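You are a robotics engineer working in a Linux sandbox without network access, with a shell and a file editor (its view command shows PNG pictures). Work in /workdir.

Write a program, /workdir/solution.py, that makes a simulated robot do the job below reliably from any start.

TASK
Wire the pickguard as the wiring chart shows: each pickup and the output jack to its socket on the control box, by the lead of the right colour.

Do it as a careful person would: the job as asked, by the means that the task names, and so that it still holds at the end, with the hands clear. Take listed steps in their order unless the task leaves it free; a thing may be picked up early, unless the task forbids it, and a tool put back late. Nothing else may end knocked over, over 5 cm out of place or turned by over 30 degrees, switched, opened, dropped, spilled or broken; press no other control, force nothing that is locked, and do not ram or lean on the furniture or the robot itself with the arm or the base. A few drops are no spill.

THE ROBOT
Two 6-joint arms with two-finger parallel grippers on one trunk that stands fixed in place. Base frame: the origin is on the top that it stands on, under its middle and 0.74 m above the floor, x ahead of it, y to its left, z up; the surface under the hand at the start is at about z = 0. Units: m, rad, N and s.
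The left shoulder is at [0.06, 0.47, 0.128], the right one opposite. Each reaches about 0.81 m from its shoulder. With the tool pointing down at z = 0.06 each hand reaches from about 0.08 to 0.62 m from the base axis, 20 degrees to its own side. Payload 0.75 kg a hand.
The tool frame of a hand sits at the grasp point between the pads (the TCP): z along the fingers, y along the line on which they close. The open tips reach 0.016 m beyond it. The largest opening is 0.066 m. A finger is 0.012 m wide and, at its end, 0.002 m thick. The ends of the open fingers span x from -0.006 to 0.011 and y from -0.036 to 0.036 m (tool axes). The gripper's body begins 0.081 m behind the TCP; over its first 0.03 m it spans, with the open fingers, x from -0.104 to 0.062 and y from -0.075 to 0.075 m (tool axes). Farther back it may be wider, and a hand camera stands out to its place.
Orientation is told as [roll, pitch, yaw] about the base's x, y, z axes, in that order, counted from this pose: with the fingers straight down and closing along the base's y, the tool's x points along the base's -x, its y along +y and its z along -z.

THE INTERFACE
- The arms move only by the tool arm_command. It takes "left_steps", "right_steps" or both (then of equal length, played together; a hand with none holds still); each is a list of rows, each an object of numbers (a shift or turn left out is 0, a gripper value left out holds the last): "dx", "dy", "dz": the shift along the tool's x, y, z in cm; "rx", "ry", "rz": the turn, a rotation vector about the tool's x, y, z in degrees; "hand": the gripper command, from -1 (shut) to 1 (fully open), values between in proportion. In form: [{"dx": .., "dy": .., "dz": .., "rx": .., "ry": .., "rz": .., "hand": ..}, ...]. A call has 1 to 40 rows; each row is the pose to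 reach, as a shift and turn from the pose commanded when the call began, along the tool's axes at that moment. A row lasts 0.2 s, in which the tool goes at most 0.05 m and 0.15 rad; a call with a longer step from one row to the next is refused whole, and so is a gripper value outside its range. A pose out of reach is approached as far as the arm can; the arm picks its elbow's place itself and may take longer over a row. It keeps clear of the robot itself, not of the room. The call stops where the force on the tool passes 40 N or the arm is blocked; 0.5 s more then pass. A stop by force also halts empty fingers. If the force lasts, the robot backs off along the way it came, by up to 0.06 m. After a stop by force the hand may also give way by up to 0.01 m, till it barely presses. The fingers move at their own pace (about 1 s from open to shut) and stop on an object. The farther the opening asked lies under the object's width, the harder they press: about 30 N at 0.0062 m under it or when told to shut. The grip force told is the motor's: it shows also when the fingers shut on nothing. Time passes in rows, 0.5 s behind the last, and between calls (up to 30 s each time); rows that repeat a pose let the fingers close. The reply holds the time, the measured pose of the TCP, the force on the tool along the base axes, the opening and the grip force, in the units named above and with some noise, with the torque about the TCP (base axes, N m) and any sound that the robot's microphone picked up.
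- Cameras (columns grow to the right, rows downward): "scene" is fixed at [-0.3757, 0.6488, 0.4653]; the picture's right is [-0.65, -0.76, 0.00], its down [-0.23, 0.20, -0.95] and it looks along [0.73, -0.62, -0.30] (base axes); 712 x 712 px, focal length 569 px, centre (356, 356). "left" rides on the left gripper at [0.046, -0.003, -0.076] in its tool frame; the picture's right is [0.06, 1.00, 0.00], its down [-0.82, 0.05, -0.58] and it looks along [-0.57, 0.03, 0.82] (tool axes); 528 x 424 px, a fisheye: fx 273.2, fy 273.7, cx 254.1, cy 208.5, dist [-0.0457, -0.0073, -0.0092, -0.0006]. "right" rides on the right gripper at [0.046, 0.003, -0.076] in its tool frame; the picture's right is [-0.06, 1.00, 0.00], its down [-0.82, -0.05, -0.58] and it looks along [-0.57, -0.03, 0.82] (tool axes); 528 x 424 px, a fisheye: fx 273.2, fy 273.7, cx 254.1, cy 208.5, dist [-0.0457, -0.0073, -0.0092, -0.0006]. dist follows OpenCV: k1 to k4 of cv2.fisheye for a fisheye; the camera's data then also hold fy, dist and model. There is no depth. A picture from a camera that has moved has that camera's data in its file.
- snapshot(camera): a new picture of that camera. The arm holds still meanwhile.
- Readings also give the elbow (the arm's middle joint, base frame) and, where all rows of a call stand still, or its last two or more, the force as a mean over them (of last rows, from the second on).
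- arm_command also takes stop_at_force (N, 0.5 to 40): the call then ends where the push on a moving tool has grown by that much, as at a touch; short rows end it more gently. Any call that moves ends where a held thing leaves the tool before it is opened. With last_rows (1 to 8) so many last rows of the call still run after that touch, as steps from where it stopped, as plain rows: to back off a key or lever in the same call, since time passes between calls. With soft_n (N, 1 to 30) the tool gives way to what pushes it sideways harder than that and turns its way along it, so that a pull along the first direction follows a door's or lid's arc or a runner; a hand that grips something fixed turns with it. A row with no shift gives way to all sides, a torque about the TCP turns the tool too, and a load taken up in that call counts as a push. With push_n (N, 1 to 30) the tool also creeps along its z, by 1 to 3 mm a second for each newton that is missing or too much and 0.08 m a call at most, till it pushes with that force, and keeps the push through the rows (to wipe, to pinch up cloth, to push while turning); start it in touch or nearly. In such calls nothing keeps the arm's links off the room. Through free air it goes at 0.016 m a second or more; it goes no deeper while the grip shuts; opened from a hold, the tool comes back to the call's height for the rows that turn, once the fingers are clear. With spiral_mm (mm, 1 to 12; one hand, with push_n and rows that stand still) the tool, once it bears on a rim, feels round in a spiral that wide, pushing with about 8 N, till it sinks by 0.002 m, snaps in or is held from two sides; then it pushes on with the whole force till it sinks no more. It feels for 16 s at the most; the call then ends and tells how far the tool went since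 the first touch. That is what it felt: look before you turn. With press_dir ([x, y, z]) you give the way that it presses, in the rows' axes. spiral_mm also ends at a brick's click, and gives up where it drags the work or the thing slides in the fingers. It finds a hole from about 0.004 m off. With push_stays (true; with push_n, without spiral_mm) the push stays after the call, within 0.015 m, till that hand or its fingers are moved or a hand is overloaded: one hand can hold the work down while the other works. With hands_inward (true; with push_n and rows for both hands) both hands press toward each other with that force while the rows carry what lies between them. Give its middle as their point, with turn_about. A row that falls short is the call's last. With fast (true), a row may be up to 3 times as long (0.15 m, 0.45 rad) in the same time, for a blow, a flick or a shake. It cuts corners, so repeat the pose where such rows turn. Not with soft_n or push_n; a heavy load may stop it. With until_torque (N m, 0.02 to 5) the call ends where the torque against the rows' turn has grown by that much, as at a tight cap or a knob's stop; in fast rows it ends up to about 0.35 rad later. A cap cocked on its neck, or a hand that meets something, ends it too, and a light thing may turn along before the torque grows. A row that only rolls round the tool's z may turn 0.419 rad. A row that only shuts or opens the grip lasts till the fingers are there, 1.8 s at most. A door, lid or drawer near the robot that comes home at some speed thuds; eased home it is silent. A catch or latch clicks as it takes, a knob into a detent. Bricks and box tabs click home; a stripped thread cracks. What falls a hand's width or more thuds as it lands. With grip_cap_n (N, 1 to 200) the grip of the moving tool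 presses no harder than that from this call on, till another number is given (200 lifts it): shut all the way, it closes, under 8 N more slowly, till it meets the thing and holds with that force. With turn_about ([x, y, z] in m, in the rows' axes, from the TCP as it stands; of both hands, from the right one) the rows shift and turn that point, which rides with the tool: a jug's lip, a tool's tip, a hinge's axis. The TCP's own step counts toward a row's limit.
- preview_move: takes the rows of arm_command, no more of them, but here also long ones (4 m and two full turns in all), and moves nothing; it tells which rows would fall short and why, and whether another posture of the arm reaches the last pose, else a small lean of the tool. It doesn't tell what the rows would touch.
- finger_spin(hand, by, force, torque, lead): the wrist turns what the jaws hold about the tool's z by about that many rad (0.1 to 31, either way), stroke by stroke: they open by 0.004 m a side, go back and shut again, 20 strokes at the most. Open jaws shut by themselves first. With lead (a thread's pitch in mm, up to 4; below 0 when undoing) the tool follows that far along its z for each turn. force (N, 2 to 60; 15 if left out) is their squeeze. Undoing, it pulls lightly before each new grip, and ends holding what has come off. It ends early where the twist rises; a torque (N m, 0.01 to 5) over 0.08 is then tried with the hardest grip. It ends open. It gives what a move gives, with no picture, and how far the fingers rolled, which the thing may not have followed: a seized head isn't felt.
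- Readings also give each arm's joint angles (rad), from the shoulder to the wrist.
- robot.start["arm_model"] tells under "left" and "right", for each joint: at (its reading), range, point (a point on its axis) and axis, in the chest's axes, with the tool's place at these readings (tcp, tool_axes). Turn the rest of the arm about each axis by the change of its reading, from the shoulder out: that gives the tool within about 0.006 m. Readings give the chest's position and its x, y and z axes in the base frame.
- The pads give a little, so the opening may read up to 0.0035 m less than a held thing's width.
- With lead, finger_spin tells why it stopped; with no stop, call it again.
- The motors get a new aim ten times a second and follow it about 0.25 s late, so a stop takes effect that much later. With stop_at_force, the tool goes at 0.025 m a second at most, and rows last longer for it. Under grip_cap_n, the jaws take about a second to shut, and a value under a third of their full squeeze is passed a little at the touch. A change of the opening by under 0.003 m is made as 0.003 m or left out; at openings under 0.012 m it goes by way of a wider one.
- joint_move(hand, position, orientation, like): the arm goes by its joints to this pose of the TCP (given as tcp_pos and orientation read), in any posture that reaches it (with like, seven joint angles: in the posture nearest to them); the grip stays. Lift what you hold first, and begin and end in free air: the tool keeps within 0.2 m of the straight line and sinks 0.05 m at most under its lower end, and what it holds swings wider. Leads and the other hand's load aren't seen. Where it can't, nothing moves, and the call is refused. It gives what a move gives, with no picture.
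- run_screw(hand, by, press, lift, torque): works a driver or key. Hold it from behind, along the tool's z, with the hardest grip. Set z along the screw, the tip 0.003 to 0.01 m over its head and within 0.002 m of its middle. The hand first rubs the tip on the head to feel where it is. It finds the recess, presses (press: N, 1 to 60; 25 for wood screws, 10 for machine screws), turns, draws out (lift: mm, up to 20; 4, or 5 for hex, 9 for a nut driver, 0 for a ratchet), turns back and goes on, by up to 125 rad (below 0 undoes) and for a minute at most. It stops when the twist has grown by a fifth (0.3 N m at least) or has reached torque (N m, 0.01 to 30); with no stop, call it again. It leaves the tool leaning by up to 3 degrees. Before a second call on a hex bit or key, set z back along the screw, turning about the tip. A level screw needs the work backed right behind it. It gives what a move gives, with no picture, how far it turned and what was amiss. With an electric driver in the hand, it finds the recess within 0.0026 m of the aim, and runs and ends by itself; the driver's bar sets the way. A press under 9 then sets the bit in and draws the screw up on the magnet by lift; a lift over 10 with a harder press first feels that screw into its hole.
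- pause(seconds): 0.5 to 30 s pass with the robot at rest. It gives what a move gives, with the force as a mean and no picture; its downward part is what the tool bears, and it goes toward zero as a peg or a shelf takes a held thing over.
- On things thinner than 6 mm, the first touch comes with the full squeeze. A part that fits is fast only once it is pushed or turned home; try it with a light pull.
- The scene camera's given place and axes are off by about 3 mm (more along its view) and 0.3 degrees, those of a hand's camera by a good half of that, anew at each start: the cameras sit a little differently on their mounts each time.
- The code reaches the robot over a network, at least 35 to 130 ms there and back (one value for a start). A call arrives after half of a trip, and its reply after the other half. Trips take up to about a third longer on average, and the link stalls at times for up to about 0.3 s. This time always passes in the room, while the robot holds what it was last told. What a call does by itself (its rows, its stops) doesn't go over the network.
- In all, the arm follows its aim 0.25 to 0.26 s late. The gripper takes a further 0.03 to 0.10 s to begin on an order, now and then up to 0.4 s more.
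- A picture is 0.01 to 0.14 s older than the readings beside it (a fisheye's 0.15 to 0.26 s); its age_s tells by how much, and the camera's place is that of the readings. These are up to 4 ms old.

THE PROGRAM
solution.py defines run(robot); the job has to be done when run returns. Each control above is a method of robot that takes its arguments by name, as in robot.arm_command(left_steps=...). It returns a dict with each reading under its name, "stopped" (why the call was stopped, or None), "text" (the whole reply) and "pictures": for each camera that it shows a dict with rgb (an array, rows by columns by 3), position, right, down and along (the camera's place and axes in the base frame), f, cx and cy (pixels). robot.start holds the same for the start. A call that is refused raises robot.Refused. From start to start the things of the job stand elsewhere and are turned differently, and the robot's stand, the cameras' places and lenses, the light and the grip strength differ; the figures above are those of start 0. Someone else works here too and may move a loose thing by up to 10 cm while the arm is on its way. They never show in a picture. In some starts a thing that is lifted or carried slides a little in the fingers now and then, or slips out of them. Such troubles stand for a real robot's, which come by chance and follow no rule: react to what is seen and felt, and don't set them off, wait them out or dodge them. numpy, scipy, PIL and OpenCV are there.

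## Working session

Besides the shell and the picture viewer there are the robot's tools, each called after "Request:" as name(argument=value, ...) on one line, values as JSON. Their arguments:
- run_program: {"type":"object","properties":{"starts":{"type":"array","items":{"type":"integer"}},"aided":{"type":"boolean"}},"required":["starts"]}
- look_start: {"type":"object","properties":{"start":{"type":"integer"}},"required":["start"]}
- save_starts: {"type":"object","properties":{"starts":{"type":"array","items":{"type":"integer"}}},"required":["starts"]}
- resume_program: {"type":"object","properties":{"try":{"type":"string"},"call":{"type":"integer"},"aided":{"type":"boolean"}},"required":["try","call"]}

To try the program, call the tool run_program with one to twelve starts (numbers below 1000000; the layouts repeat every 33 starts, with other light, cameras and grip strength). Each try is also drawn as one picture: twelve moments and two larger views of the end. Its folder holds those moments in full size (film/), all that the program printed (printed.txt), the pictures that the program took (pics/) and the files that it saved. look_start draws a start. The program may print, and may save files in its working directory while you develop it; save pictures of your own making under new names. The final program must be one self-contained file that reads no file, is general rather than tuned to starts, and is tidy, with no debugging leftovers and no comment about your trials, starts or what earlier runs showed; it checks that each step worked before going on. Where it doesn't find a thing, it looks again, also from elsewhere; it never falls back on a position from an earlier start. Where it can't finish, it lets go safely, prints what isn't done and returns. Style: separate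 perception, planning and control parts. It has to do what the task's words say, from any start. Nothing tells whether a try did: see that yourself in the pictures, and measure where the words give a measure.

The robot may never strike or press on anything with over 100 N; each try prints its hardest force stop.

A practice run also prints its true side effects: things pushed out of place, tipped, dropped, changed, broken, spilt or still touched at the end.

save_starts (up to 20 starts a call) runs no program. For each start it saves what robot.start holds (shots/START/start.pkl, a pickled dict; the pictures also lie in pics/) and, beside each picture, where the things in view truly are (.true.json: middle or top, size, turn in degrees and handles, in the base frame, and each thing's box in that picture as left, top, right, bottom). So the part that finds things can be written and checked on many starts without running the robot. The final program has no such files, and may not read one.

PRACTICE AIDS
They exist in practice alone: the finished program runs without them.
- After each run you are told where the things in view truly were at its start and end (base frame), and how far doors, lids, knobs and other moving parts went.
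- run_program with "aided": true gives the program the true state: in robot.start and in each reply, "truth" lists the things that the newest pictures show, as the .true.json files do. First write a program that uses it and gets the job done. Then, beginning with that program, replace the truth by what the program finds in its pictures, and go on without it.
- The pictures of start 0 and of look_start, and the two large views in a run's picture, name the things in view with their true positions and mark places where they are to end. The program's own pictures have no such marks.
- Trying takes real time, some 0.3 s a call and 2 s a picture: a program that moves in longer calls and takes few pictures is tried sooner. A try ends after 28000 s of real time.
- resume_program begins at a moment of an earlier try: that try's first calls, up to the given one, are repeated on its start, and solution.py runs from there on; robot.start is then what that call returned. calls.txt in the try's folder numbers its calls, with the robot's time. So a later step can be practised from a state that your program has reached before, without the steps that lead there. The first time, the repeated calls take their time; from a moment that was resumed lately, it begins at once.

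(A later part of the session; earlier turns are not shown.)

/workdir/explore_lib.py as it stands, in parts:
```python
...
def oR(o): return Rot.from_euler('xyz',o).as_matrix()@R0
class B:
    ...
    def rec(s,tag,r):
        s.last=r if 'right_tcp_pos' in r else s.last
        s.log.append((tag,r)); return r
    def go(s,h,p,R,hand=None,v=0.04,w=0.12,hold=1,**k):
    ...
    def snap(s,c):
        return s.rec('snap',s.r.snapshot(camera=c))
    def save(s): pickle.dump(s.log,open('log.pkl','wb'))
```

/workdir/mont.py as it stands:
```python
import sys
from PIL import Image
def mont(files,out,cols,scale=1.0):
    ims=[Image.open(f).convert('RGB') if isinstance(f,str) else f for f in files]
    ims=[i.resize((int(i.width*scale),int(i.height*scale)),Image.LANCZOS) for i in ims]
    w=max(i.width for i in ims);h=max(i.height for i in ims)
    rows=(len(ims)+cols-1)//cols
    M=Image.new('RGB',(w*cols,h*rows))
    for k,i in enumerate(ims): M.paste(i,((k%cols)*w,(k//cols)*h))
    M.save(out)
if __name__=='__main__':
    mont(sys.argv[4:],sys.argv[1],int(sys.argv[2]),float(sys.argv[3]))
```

View /workdir/v/b.png

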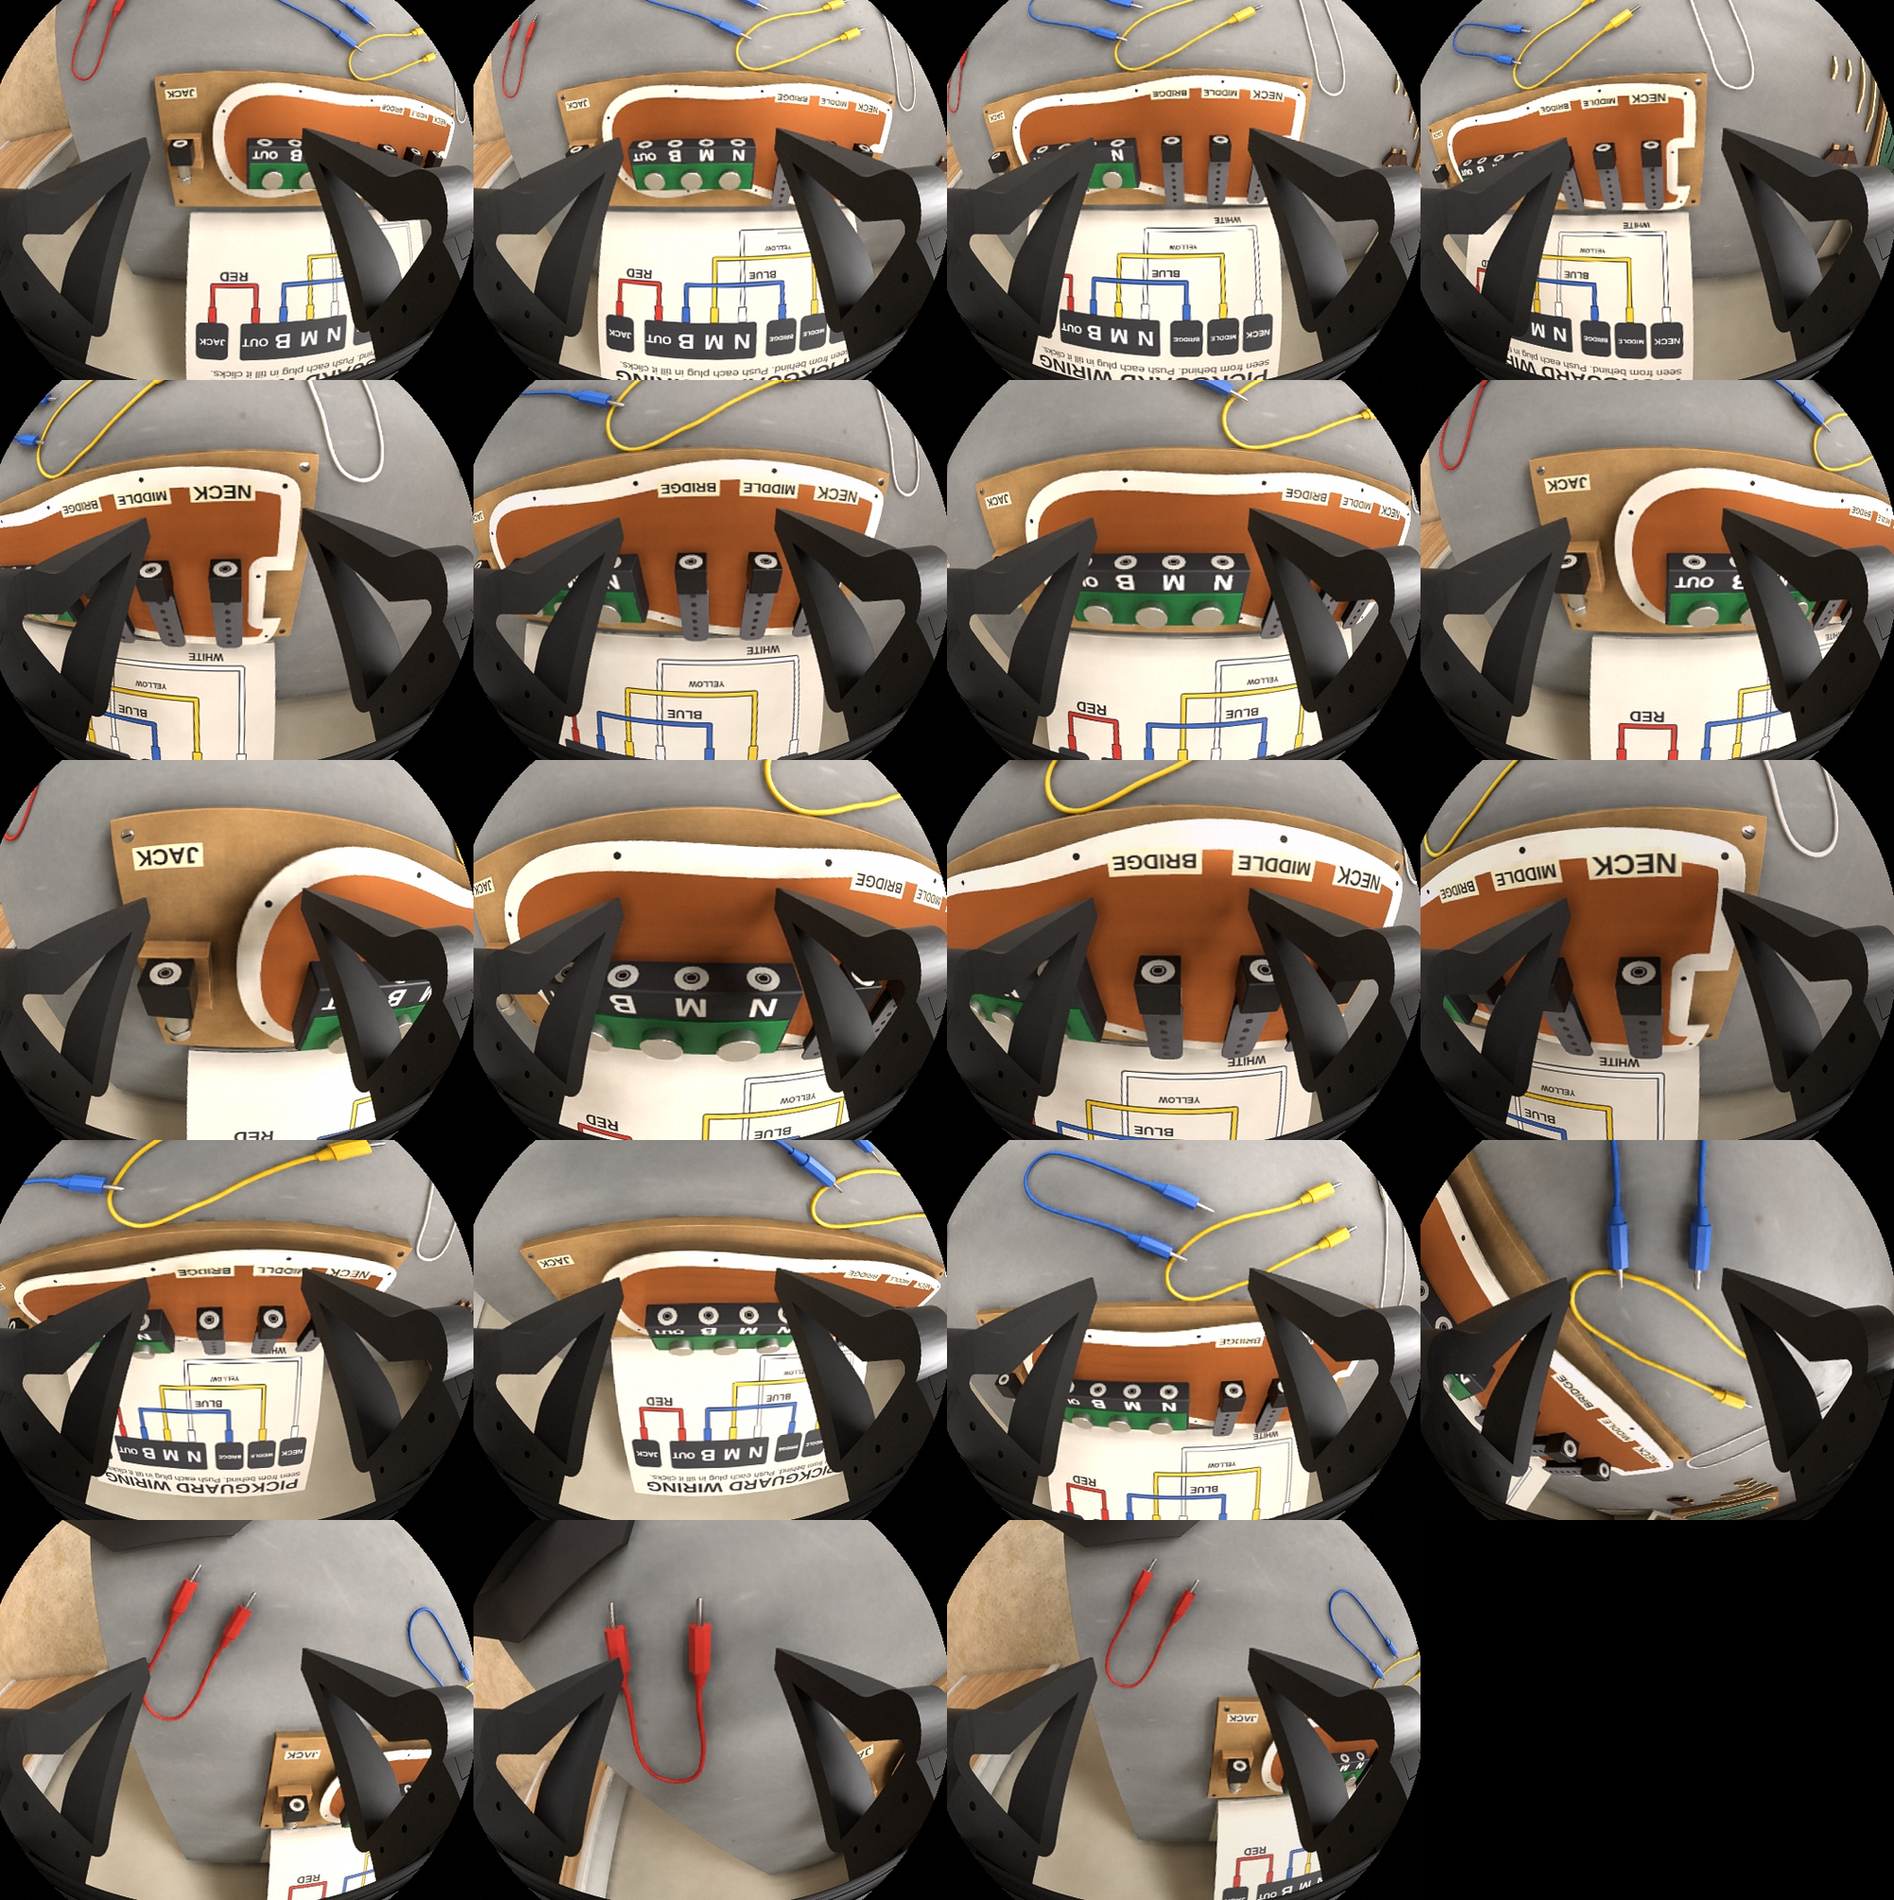

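```bash
cd /workdir; ls runs/005_start0/pics/*_right.png | tr '\n' ' '; python3 - <<'E'
from PIL import Image
import glob
from mont import mont
f=sorted(glob.glob('runs/005_start0/pics/*_right.png'))[1:]
def c(i,box,s): 
    im=Image.open(f[i]).crop(box); return im.resize((im.width*s,im.height*s),Image.BICUBIC)
mont([c(9,(140,190,360,340),4),c(10,(150,190,370,340),4),c(15,(160,40,380,190),4),c(17,(110,60,330,210),4)],'v/a.png',2)
E
```

```text
runs/005_start0/pics/000_right.png runs/005_start0/pics/003_right.png runs/005_start0/pics/006_right.png runs/005_start0/pics/010_right.png runs/005_start0/pics/013_right.png runs/005_start0/pics/017_right.png runs/005_start0/pics/020_right.png runs/005_start0/pics/024_right.png runs/005_start0/pics/027_right.png runs/005_start0/pics/031_right.png runs/005_start0/pics/034_right.png runs/005_start0/pics/038_right.png runs/005_start0/pics/041_right.png runs/005_start0/pics/045_right.png runs/005_start0/pics/048_right.png runs/005_start0/pics/052_right.png runs/005_start0/pics/055_right.png runs/005_start0/pics/059_right.png runs/005_start0/pics/062_right.png runs/005_start0/pics/066_right.png 
```

View /workdir/v/a.png

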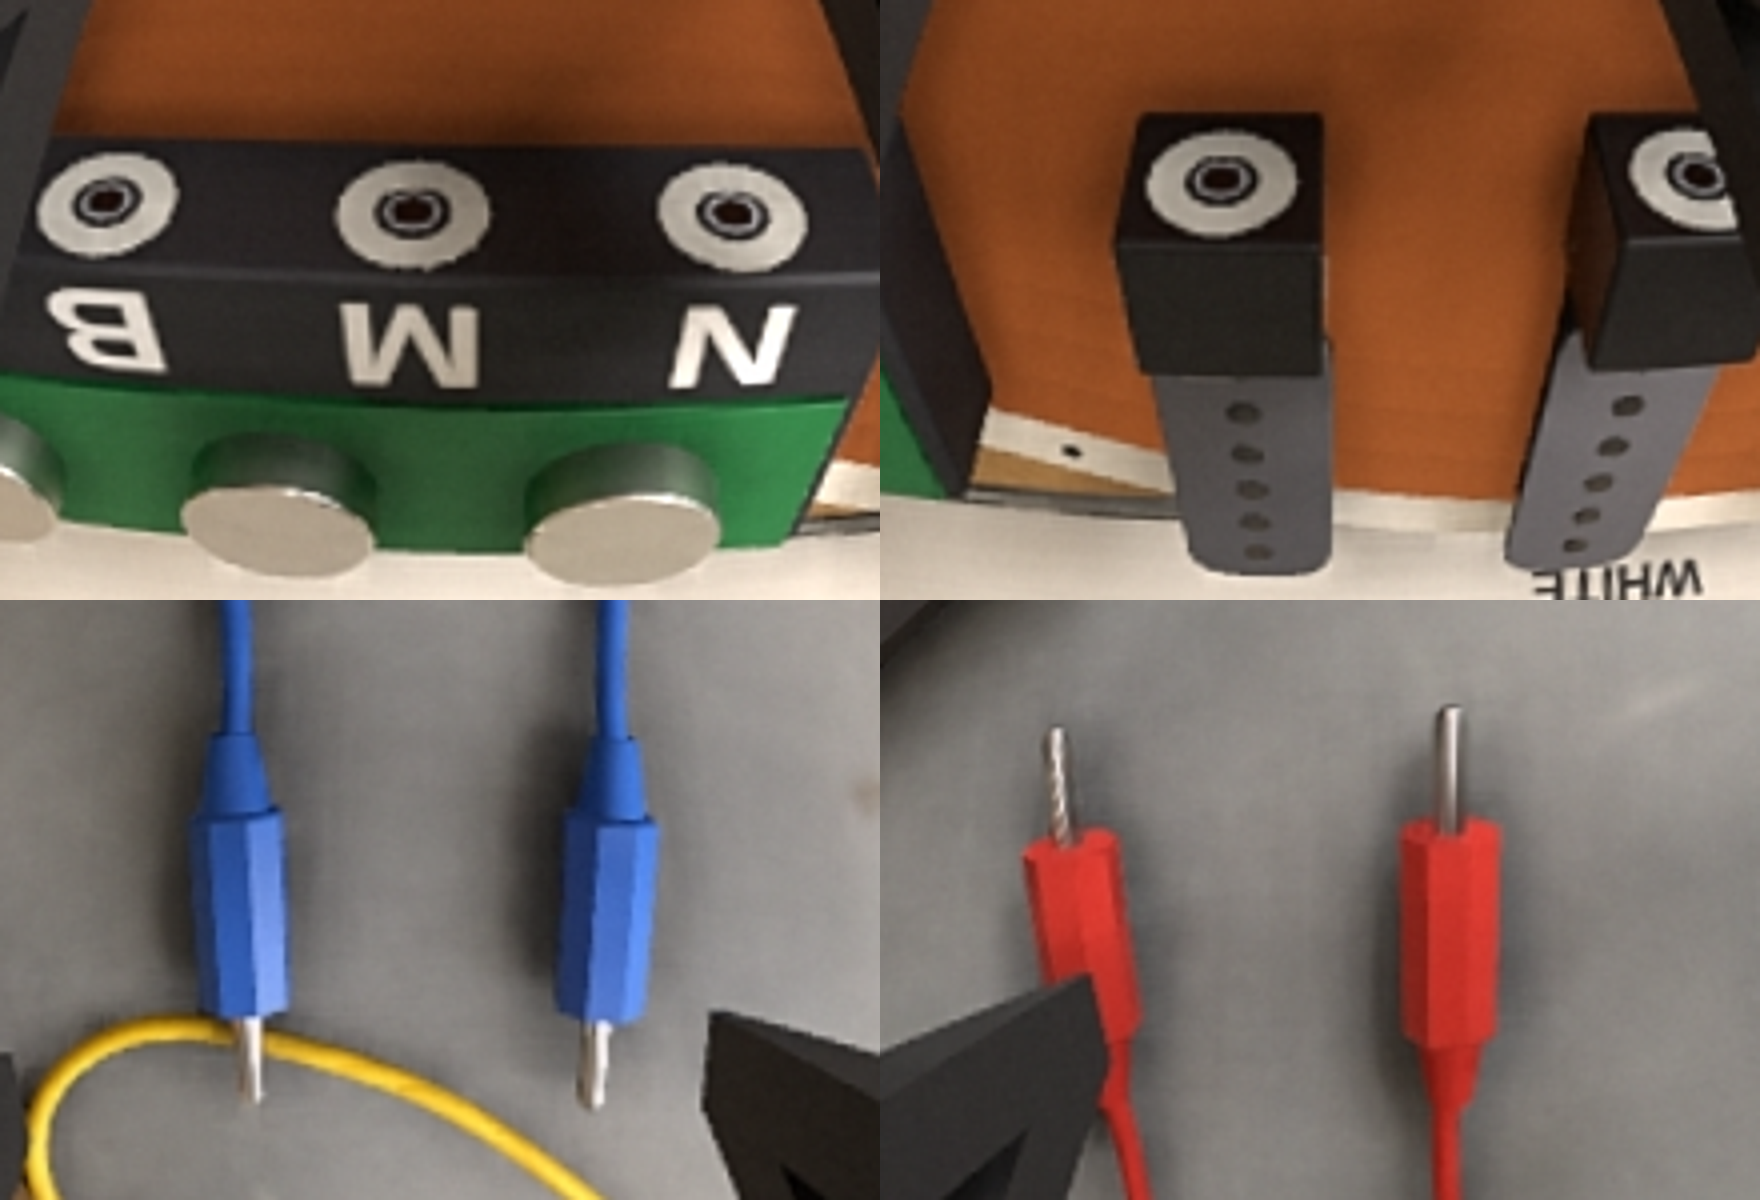

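```bash
cd /workdir; python3 - <<'E'
import pickle,numpy as np
from explore_lib import oR
np.set_printoptions(precision=4,suppress=True,linewidth=200)
for s in [0,1,2,3,15,33]:
    d=pickle.load(open(f'shots/{s}/start.pkl','rb'))
    for h in ['right','left']:
        p=d['pictures'][h]; R=oR(d[h+'_orientation'])
        print(s,h,p['f'],p['fy'],p['cx'],p['cy'],p['dist'],R.T@(p['position']-d[h+'_tcp_pos']),R.T@p['along'],R.T@p['right'])
    print(d['pictures']['scene']['f'],d['chest position'],d['arm_model']['right']['point'][0])
L=pickle.load(open('runs/005_start0/log.pkl','rb'))
print(L[2][1]['truth'][:3]); print({k:v for k,v in L[1][1].items() if k!='text'})
E
python3 - <<'E'
from PIL import Image,ImageDraw
import glob,numpy as np,cv2,json
def load(f):
    c=json.load(open(f.replace('.png','.json'))); c['rgb']=np.array(Image.open(f).convert('RGB')); return c
def proj(c,P):
    R=np.array([c['right'],c['down'],c['along']]); X=(P-np.array(c['position']))@R.T
    r=np.hypot(X[...,0],X[...,1]); th=np.arctan2(r,X[...,2]); k=c['dist']
    td=th*(1+k[0]*th**2+k[1]*th**4+k[2]*th**6+k[3]*th**8)
    return np.stack([c['f']*td*X[...,0]/r+c['cx'],c['fy']*td*X[...,1]/r+c['cy']],-1)
f=sorted(glob.glob('/workdir/runs/005_start0/pics/*_right.png'))[1:]
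out=[]
for i in [0,1,3]:
    c=load(f[i]); xs=np.arange(0.55,0.28,-0.0005); ys=np.arange(0.1,-0.42,-0.0005)
    X,Y=np.meshgrid(xs,ys,indexing='ij'); uv=proj(c,np.stack([X,Y,X*0+0.012],-1)).astype(np.float32)
    im=cv2.remap(c['rgb'],uv[...,0],uv[...,1],cv2.INTER_CUBIC)
    out.append(im)
Image.fromarray(np.vstack(out)).save('/workdir/v/a.png')
E
```

```text
0 right 273.2 273.7 254.1 208.5 [-0.0457 -0.0073 -0.0092 -0.0006] [ 0.0465  0.0024 -0.0767] [-0.574  -0.0341  0.8181] [-0.0609  0.9981 -0.001 ]
0 left 273.2 273.7 254.1 208.5 [-0.0457 -0.0073 -0.0092 -0.0006] [ 0.046  -0.0027 -0.0759] [-0.5745  0.0354  0.8178] [ 0.0594  0.9983 -0.0014]
569.0 [0.0002, -0.0002, 0.1281] [0.06, -0.47, -0.048]
1 right 273.2 273.7 254.1 208.5 [-0.0457 -0.0073 -0.0092 -0.0006] [ 0.0463  0.0022 -0.0769] [-0.5731 -0.034   0.8188] [-0.0585  0.9982  0.0004]
1 left 273.2 273.7 254.1 208.5 [-0.0457 -0.0073 -0.0092 -0.0006] [ 0.046  -0.0026 -0.0757] [-0.5735  0.0357  0.8185] [ 0.062   0.9981 -0.0002]
789.0 [-0.0001, -0.0, 0.1279] [0.06, -0.47, -0.048]
2 right 273.2 273.7 254.1 208.5 [-0.0457 -0.0073 -0.0092 -0.0006] [ 0.0473  0.0026 -0.0767] [-0.5742 -0.0363  0.8179] [-0.0613  0.9981  0.0012]
2 left 273.2 273.7 254.1 208.5 [-0.0457 -0.0073 -0.0092 -0.0006] [ 0.0462 -0.0031 -0.0758] [-0.5732  0.0331  0.8188] [0.0594 0.9982 0.0013]
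814.1 [-0.0001, -0.0001, 0.128] [0.06, -0.47, -0.048]
3 right 273.2 273.7 254.1 208.5 [-0.0457 -0.0073 -0.0092 -0.0006] [ 0.0468  0.0032 -0.0769] [-0.5743 -0.034   0.8179] [-0.0598  0.9982 -0.0005]
3 left 273.2 273.7 254.1 208.5 [-0.0457 -0.0073 -0.0092 -0.0006] [ 0.0465 -0.0036 -0.0758] [-0.5747  0.0339  0.8176] [0.0594 0.9982 0.0003]
836.3 [-0.0001, 0.0, 0.128] [0.06, -0.47, -0.048]
15 right 273.2 273.7 254.1 208.5 [-0.0457 -0.0073 -0.0092 -0.0006] [ 0.047   0.0028 -0.0769] [-0.5745 -0.0359  0.8177] [-0.0605  0.9982  0.0012]
15 left 273.2 273.7 254.1 208.5 [-0.0457 -0.0073 -0.0092 -0.0006] [ 0.046  -0.0031 -0.0758] [-0.576   0.0324  0.8168] [0.0604 0.9982 0.0029]
978.1 [0.0001, -0.0002, 0.1281] [0.06, -0.47, -0.048]
33 right 273.2 273.7 254.1 208.5 [-0.0457 -0.0073 -0.0092 -0.0006] [ 0.0466  0.0034 -0.0769] [-0.573  -0.0348  0.8189] [-0.0594  0.9982  0.0008]
33 left 273.2 273.7 254.1 208.5 [-0.0457 -0.0073 -0.0092 -0.0006] [ 0.0468 -0.0029 -0.0757] [-0.5725  0.0344  0.8191] [ 0.0594  0.9982 -0.0005]
781.8 [0.0001, 0.0001, 0.128] [0.06, -0.47, -0.048]
[{'name': 'white lead', 'centre': [0.28, 0.086, 0.002], 'corners': [[0.199, 0.082, 0.005], [0.211, 0.041, 0.005], [0.345, 0.092, 0.002], [0.339, 0.12, 0.002]], 'top_z': 0.005}, {'name': 'white plug', 'centre': [0.191, 0.035, 0.005], 'size': [0.01, 0.01, 0.047], 'yaw': 108.0, 'tilt': 90, 'foot_top_z': [0.0, 0.01]}, {'name': 'white plug', 'centre': [0.178, 0.075, 0.005], 'size': [0.01, 0.01, 0.047], 'yaw': 107.0, 'tilt': 90, 'foot_top_z': [0.0, 0.01]}]
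{'stopped': None, 'time': 2.3, 'left_tcp_pos': [0.3963, 0.4706, 0.2649], 'left_orientation': [-0.002, 0.014, -0.002], 'left_force': [-1.5, 0.0, -1.6], 'left_ft_torque': [-0.07, -0.23, 0.01], 'left_gripper_width': 0.066, 'left_finger_force': 0.1, 'left_joint angles': [-0.002, -0.061, 0.0, 1.52, 0.002, 1.698, -0.005], 'left_elbow': [0.1011, 0.4699, 0.4311], 'right_tcp_pos': [0.3306, -0.3009, 0.1995], 'right_orientation': [0.002, 0.002, 0.002], 'right_force': [1.5, 0.8, 3.1], 'right_ft_torque': [-0.1, 0.15, 0.01], 'right_gripper_width': 0.066, 'right_finger_force': 0.1, 'right_joint angles': [0.557, -0.127, 0.0, 1.812, 0.002, 1.457, 0.555], 'right_elbow': [0.078, -0.459, 0.433], "right joints allow a turn about the tool's z of": [2.443, -3.491], 'chest position': [0.0002, -0.0002, 0.1281], 'chest axes': [[1.0, 0.0, 0.0], [0.0, 1.0, 0.0], [0.0, 0.0, 1.0]], 'truth': [{'name': 'white lead', 'centre': [0.28, 0.086, 0.002], 'corners': [[0.199, 0.082, 0.005], [0.211, 0.041, 0.005], [0.345, 0.092, 0.002], [0.339, 0.12, 0.002]], 'top_z': 0.005}, {'name': 'white plug', 'centre': [0.191, 0.035, 0.005], 'size': [0.01, 0.01, 0.047], 'yaw': 108.0, 'tilt': 90, 'foot_top_z': [0.0, 0.01]}, {'name': 'white plug', 'centre': [0.178, 0.075, 0.005], 'size': [0.01, 0.01, 0.047], 'yaw': 107.0, 'tilt': 90, 'foot_top_z': [0.0, 0.01]}, {'name': 'yellow lead', 'centre': [0.288, -0.111, 0.002], 'corners': [[0.238, -0.063, 0.005], [0.303, -0.165, 0.002], [0.328, -0.148, 0.002], [0.273, -0.04, 0.005]], 'top_z': 0.005}, {'name': 'yellow plug', 'centre': [0.226, -0.045, 0.005], 'size': [0.01, 0.01, 0.047], 'yaw': 33.0, 'tilt': 90, 'foot_top_z': [0.0, 0.01]}, {'name': 'yellow plug', 'centre': [0.261, -0.022, 0.005], 'size': [0.01, 0.01, 0.047], 'yaw': 33.0, 'tilt': 90, 'foot_top_z': [0.0, 0.01]}, {'name':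 'blue lead', 'centre': [0.227, -0.23, 0.002], 'corners': [[0.193, -0.261, 0.002], [0.219, -0.274, 0.002], [0.272, -0.19, 0.005], [0.235, -0.17, 0.005]], 'top_z': 0.005}, {'name': 'blue plug', 'centre': [0.245, -0.151, 0.005], 'size': [0.01, 0.01, 0.047], 'yaw': -27.0, 'tilt': 90, 'foot_top_z': [0.0, 0.01]}, {'name': 'blue plug', 'centre': [0.282, -0.17, 0.005], 'size': [0.01, 0.01, 0.047], 'yaw': -27.0, 'tilt': 90, 'foot_top_z': [0.0, 0.01]}, {'name': 'red lead', 'centre': [0.277, -0.479, 0.002], 'corners': [[0.222, -0.472, 0.005], [0.302, -0.508, 0.002], [0.315, -0.482, 0.002], [0.242, -0.435, 0.005]], 'top_z': 0.005}, {'name': 'red plug', 'centre': [0.203, -0.461, 0.005], 'size': [0.01, 0.01, 0.047], 'yaw': 60.0, 'tilt': 90, 'foot_top_z': [0.0, 0.01]}, {'name': 'red plug', 'centre': [0.224, -0.425, 0.005], 'size': [0.01, 0.01, 0.047], 'yaw': 60.0, 'tilt': 90, 'foot_top_z': [0.0, 0.01]}, {'name': 'long tone bar', 'centre': [0.315, 0.37, 0.007], 'size': [0.14, 0.006, 0.013], 'yaw': 0.0, 'tilt': 0, 'foot_top_z': [0.0, 0.013]}, {'name': 'bridge plate', 'centre': [0.435, 0.31, 0.01], 'size': [0.024, 0.108, 0.004], 'yaw': 0.0, 'tilt': 0, 'foot_top_z': [0.008, 0.013]}, {'name': 'plate rest', 'centre': [0.435, 0.31, 0.004], 'size': [0.054, 0.04, 0.008], 'yaw': -90.0, 'tilt': 0, 'foot_top_z': [0.0, 0.008]}, {'name': 'short tone bar', 'centre': [0.305, 0.33, 0.006], 'size': [0.1, 0.006, 0.012], 'yaw': 0.0, 'tilt': 0, 'foot_top_z': [0.0, 0.012]}], 'pictures': {}}
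```

View /workdir/v/a.png

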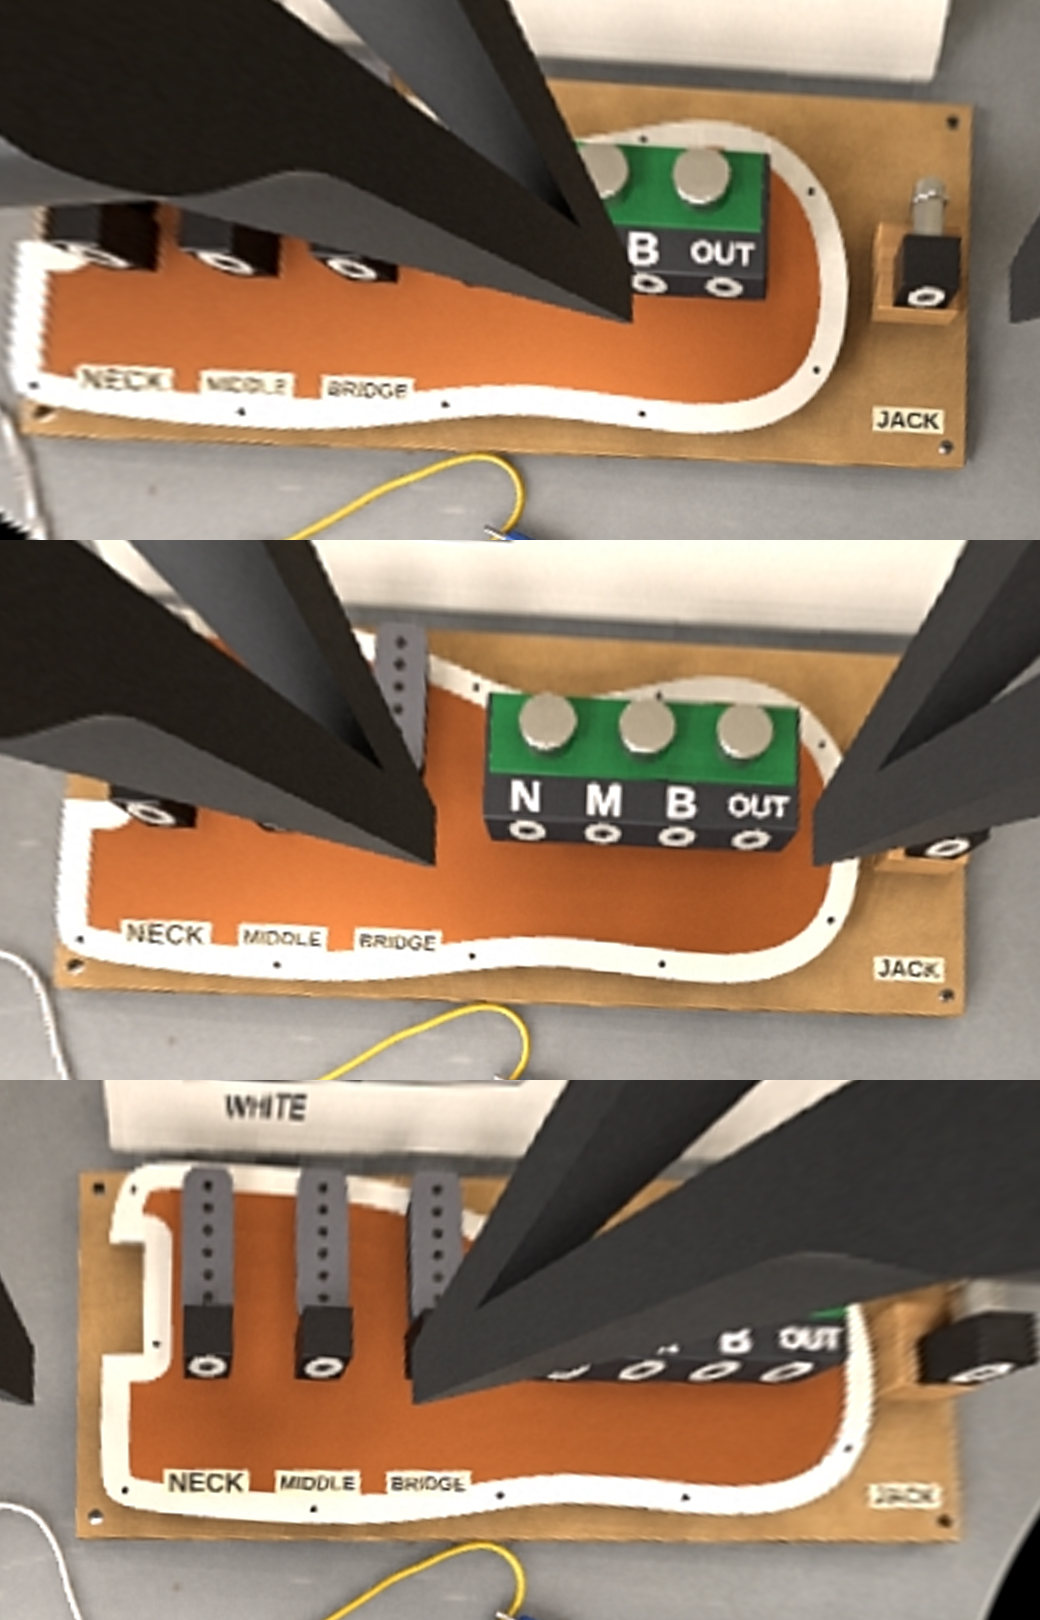

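```bash
cd /workdir; cat > dv.py <<'E'
# dev vision helpers
from PIL import Image,ImageDraw
import glob,numpy as np,cv2,json,pickle
from scipy.spatial.transform import Rotation as Rot
from scipy.optimize import least_squares
np.set_printoptions(precision=4,suppress=True,linewidth=200)
K=[-0.0457,-0.0073,-0.0092,-0.0006]
def load(f):
    c=json.load(open(f.replace('.png','.json'))); c['rgb']=np.array(Image.open(f).convert('RGB')); return c
def pose(c):
    R=np.array([c['right'],c['down'],c['along']]).T; u,_,v=np.linalg.svd(R); return np.array(c['position']),u@v
def projc(X,k=K,f=(273.2,273.7,254.1,208.5)):
    r=np.hypot(X[...,0],X[...,1])+1e-12; th=np.arctan2(r,X[...,2])
    td=th*(1+k[0]*th**2+k[1]*th**4+k[2]*th**6+k[3]*th**8)
    return np.stack([f[0]*td*X[...,0]/r+f[2],f[1]*td*X[...,1]/r+f[3]],-1)
def proj(p,R,P): return projc((P-p)@R)
def rays(uv):
    m=(np.array(uv,float)-[254.1,208.5])/[273.2,273.7]; td=np.hypot(m[...,0],m[...,1])+1e-12; th=td.copy()
    for _ in range(12): th=td/(1+K[0]*th**2+K[1]*th**4+K[2]*th**6+K[3]*th**8)
    return np.concatenate([m/td[...,None]*np.sin(th)[...,None],np.cos(th)[...,None]],-1)
def blobs(rgb):
    g=rgb.min(2).astype(np.float32); out=[]
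    # dark dots in white
    v=rgb.astype(np.float32).mean(2)
    cl=cv2.morphologyEx(v,cv2.MORPH_CLOSE,np.ones((13,13)))
    clm=cv2.morphologyEx(g,cv2.MORPH_CLOSE,np.ones((13,13)))
    d=(cl-v); m=((d>55)&(clm>170)).astype(np.uint8)
    n,l,st,ce=cv2.connectedComponentsWithStats(m)
    dots=[]
    for i in range(1,n):
        x,y,w,h,a=st[i]
        if a<2 or a>110 or max(w,h)>13 or a<0.55*w*h or x<3 or y<3: continue
        W=np.clip(d[y-2:y+h+2,x-2:x+w+2]-15,0,None); yy,xx=np.mgrid[y-2:y-2+W.shape[0],x-2:x-2+W.shape[1]]
        dots.append(((W*xx).sum()/W.sum(),(W*yy).sum()/W.sum()))
    rings=[]
    G=cv2.resize(g,None,fx=4,fy=4,interpolation=cv2.INTER_CUBIC)
    cs,hi=cv2.findContours((G>105).astype(np.uint8),cv2.RETR_CCOMP,cv2.CHAIN_APPROX_NONE)
    for c,h in zip(cs,hi[0]):
        if h[3]!=-1 or h[2]==-1 or len(c)<60 or len(c)>700: continue
        e=cv2.fitEllipse(c); A=np.pi*e[1][0]*e[1][1]/4
        if abs(cv2.contourArea(c)/A-1)>0.025: continue
        rings.append(((e[0][0]+0.5)/4-0.5,(e[0][1]+0.5)/4-0.5))
    return np.array(dots).reshape(-1,2),np.array(rings).reshape(-1,2)
E
cat > ba.py <<'E'
from dv import *
f=sorted(glob.glob('/workdir/runs/005_start0/pics/*_right.png'))[1:]
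C=[load(x) for x in f]
names='A B C D E F G H I J'.split()+'NECK MID BRI N M Bs OUT JACK'.split()
P=np.array([(0.355,0.047,.018),(0.342,-0.042,.018),(0.344,-0.136,.018),(0.338,-0.228,.018),(0.36,-0.31,.018),(0.444,-0.308,.018),(0.468,-0.228,.018),(0.473,-0.138,.018),(0.422,0.03,.018),(0.495,0.04,.018),
 (0.405,0.005,.03),(0.404,-0.05,.03),(0.403,-0.105,.03),(0.399,-0.166,.03),(0.398,-0.201,.03),(0.397,-0.236,.03),(0.396,-0.27,.03),(0.394,-0.36,.03)])
det=[blobs(c['rgb']) for c in C]
poses=[pose(c) for c in C]
def assoc(p,R,d,thr):
    uv=proj(p,R,P); out=[]
    for k in range(len(P)):
        D=d[0] if k<10 else d[1]
        if len(D):
            e=np.linalg.norm(D-uv[k],axis=1); j=e.argmin()
            if e[j]<thr: out.append((k,D[j]))
    return out
rng=np.random.default_rng(0)
cur=[]
for i,(p,R) in enumerate(poses):
    best=None
    for t in range(4000):
        p2=p+rng.normal(0,0.004,3); R2=Rot.from_rotvec(rng.normal(0,0.03,3)).as_matrix()@R
        uv=proj(p2,R2,P); s=0
        for D,u in ((det[i][0],uv[:10]),(det[i][1],uv[10:])):
            if len(D): s+=np.exp(-np.linalg.norm(D[:,None]-u[None],axis=2).min(0)**2/2/25).sum()*(1 if len(u)==10 else 2)
        if best is None or s>best[0]: best=(s,p2,R2)
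    cur.append(best[1:])
for thr in [10,8,6,4,3,2,2]:
    obs=[(i,k,u) for i in range(len(C)) for k,u in assoc(*cur[i],det[i],thr)]
    I=np.array([o[0] for o in obs]);Kk=np.array([o[1] for o in obs]);U=np.array([o[2] for o in obs])
    P0=P.copy()
    def un(x):
        Q=x[:len(P)*3].reshape(-1,3); c=x[len(P)*3:].reshape(-1,6)
        ps=np.array([q[0] for q in poses])+c[:,:3]; Rs=Rot.from_rotvec(c[:,3:]).as_matrix()@np.array([q[1] for q in poses])
        return Q,c,ps,Rs
    def res(x):
        Q,c,ps,Rs=un(x)
        r=projc(np.einsum('nj,njk->nk',Q[Kk]-ps[I],Rs[I]))-U
        return np.concatenate([r.ravel()/0.4,c[:,:3].ravel()/0.005,c[:,3:].ravel()/0.04,(Q-P0).ravel()/0.05,(Q[:10,2]-Q[:10,2].mean())/0.0002])
    x0=np.concatenate([P.ravel()]+[np.r_[cur[i][0]-poses[i][0],Rot.from_matrix(cur[i][1]@poses[i][1].T).as_rotvec()] for i in range(len(C))])
    s=least_squares(res,x0,loss='soft_l1',x_scale=0.01,max_nfev=40)
    P,c,ps,Rs=un(s.x); cur=list(zip(ps,Rs))
    print(thr,len(obs),np.median(np.abs(s.fun[:2*len(obs)]))*0.4)
for k,n in enumerate(names): print(n,P[k]*1000,(Kk==k).sum())
for i in range(len(C)): print(i,(I==i).sum(),c[i,:3]*1000,np.degrees(c[i,3:]))
print(np.linalg.norm(np.diff(P[10:],axis=0),axis=1)*1000)
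pickle.dump((P,cur),open('ba.pkl','wb'))
E
time python3 ba.py
```

```text
10 137 0.0909930302547366
8 138 0.07070543268517326
6 138 0.07049609770677989
4 137 0.06860559988803061
3 134 0.0592563324723443
2 133 0.059293379890597464
2 133 0.059288071167600265
A [352.9748  31.6394  27.5922] 11
B [342.0342 -57.6508  27.6096] 14
C [ 346.8889 -147.3361   27.5732] 14
D [ 343.7029 -236.6657   27.6191] 15
E [ 365.4667 -317.8629   27.5043] 10
F [ 450.8371 -314.7035   27.6056] 5
G [ 473.1875 -235.9995   27.5626] 2
H [ 475.53   -148.3417   27.5357] 7
I [423.3631  15.1479  27.5933] 4
J [499.3337  24.4825  27.5517] 4
NECK [406.0237  -8.3946  39.4492] 3
MID [404.3789 -61.4901  39.6445] 7
BRI [ 402.8322 -114.4185   39.7856] 5
N [ 401.1378 -174.1098   39.6367] 6
M [ 400.1745 -208.0869   39.718 ] 7
Bs [ 399.2382 -241.699    39.6326] 6
OUT [ 398.2137 -275.4748   39.6343] 6
JACK [ 395.5003 -366.2447   40.313 ] 7
0 9 [ 0.1764 -0.4334 -1.535 ] [-2.3068 -1.0926  0.1468]
1 13 [ 1.4065 -0.6351 -1.304 ] [-1.6401 -1.6422  0.0551]
2 11 [ 2.9757 -0.5265 -0.4374] [-1.1763 -1.7979 -0.2597]
3 12 [2.9637 0.3639 0.3249] [-0.6745 -1.7132 -1.4324]
4 7 [ 1.923   0.1424 -0.3341] [-1.0033 -2.1637 -0.0883]
5 8 [ 0.6488 -0.4002 -0.7595] [-1.3233 -1.941   0.5473]
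6 10 [-1.2902 -1.397  -1.3902] [-1.596  -1.8596  0.9424]
7 5 [-1.6236 -0.9612 -0.5837] [-2.208  -0.7613  1.0507]
8 4 [-3.9965 -1.69   -0.5912] [-1.7774 -1.0079  1.8185]
9 7 [-1.205  -0.8813 -0.8267] [-1.709  -1.198   1.2533]
10 6 [ 0.0648 -1.2544 -0.6783] [-1.3702 -1.9144  0.8915]
11 5 [ 0.6772 -0.274  -0.3361] [-1.103  -2.2511  0.1829]
12 8 [-0.0337  3.6119  3.6766] [-0.5853 -1.7724  1.3727]
13 7 [-0.9601  3.1041  2.8215] [-0.9192 -1.3379  1.8479]
14 8 [1.0104 0.9285 0.2729] [-1.105  -1.6394  1.1027]
15 6 [-0.5125  1.2606  2.5054] [-0.7784 -1.1475  1.6144]
16 3 [-1.2442 -0.4522  1.2446] [-2.7992 -0.4544  1.5552]
17 0 [-0.  0. -0.] [ 0. -0. -0.]
18 4 [-1.0433  0.48   -0.8974] [-2.9083 -0.7213  0.6627]
[53.1213 52.9512 59.7155 33.9909 33.6252 33.7913 90.8131]
real	0m9.481s
user	0m10.746s
sys	0m0.249s
```

```bash
cd /workdir; cat explore_lib.py > solution.py; cat >> solution.py <<'E'
def run(robot):
    b=B(robot)
    def view(h,p,o):
        p0,Rm=b.pose(h)
        y0=b.last[h+'_orientation'][2]
        if abs(o[2]-y0)>2.5:
            b.go(h,p0,oR((0,0,(o[2]+y0)/2)))
        b.go(h,p,oR(o)); b.snap(h)
    b.go('left',(0.3,0.35,0.25),oR((0,0,0)))
    for p,o in [((0.30,-0.30,0.2),(0,0,0)),((0.22,-0.40,0.15),(0,0,0.5)),((0.18,-0.25,0.15),(0,0,0)),((0.18,-0.1,0.12),(0,0,-0.3)),((0.25,0.02,0.12),(0,0,-0.6)),
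                ((0.35,0,0.12),(0,0,-0.7)),((0.35,-0.05,0.16),(0,0,-1.57)),((0.40,-0.15,0.16),(0,0,-2.2)),((0.33,-0.15,0.12),(0,0,0)),((0.35,-0.3,0.12),(0,0,1.0)),((0.38,-0.42,0.12),(0,0,1.57)),
                ((0.42,-0.3,0.16),(0,0,2.3)),((0.44,-0.2,0.16),(0,0,3.0)),((0.33,-0.2,0.15),(0,0,1.5)),((0.3,-0.2,0.12),(0.4,0,0)),((0.3,-0.2,0.12),(-0.4,0,0)),((0.3,-0.2,0.12),(0,-0.4,0)),((0.3,-0.2,0.15),(0,0.3,0)),
                ((0.25,-0.2,0.05),(0,0,0)),((0.2,-0.35,0.05),(0,0,0.4)),((0.2,-0.1,0.05),(0,0,0)),((0.3,-0.2,0.12),(0,0,0)),((0.36,-0.2,0.075),(0,0,0))]:
        view('right',p,o)
    for ax in ['dx','dy','dz']:
        for sg in [-1]*6+[1]*12+[-1]*6:
            st={ax:0.2*sg}
            r=b.rec(('step',ax,0.2*sg),robot.arm_command(right_steps=[st]))
        b.snap('right')
    b.go('right',(0.25,-0.4,0.25),oR((0,0,0)))
    for p,o in [((0.3,0.2,0.2),(0,0,-0.8)),((0.3,0.05,0.2),(0,0,0)),((0.3,-0.03,0.15),(0,0,-0.5)),((0.36,0.0,0.1),(0,0,0)),((0.38,0.1,0.12),(0,0,-1.57)),((0.42,0.05,0.16),(0,0,-2.3)),((0.2,0.1,0.1),(0,0,-0.5)),((0.2,0.0,0.06),(0,0,0))]:
        view('left',p,o)
    for t,r in b.log: r.pop('truth',None)
    b.save()
E
```

```text
(no output)
```

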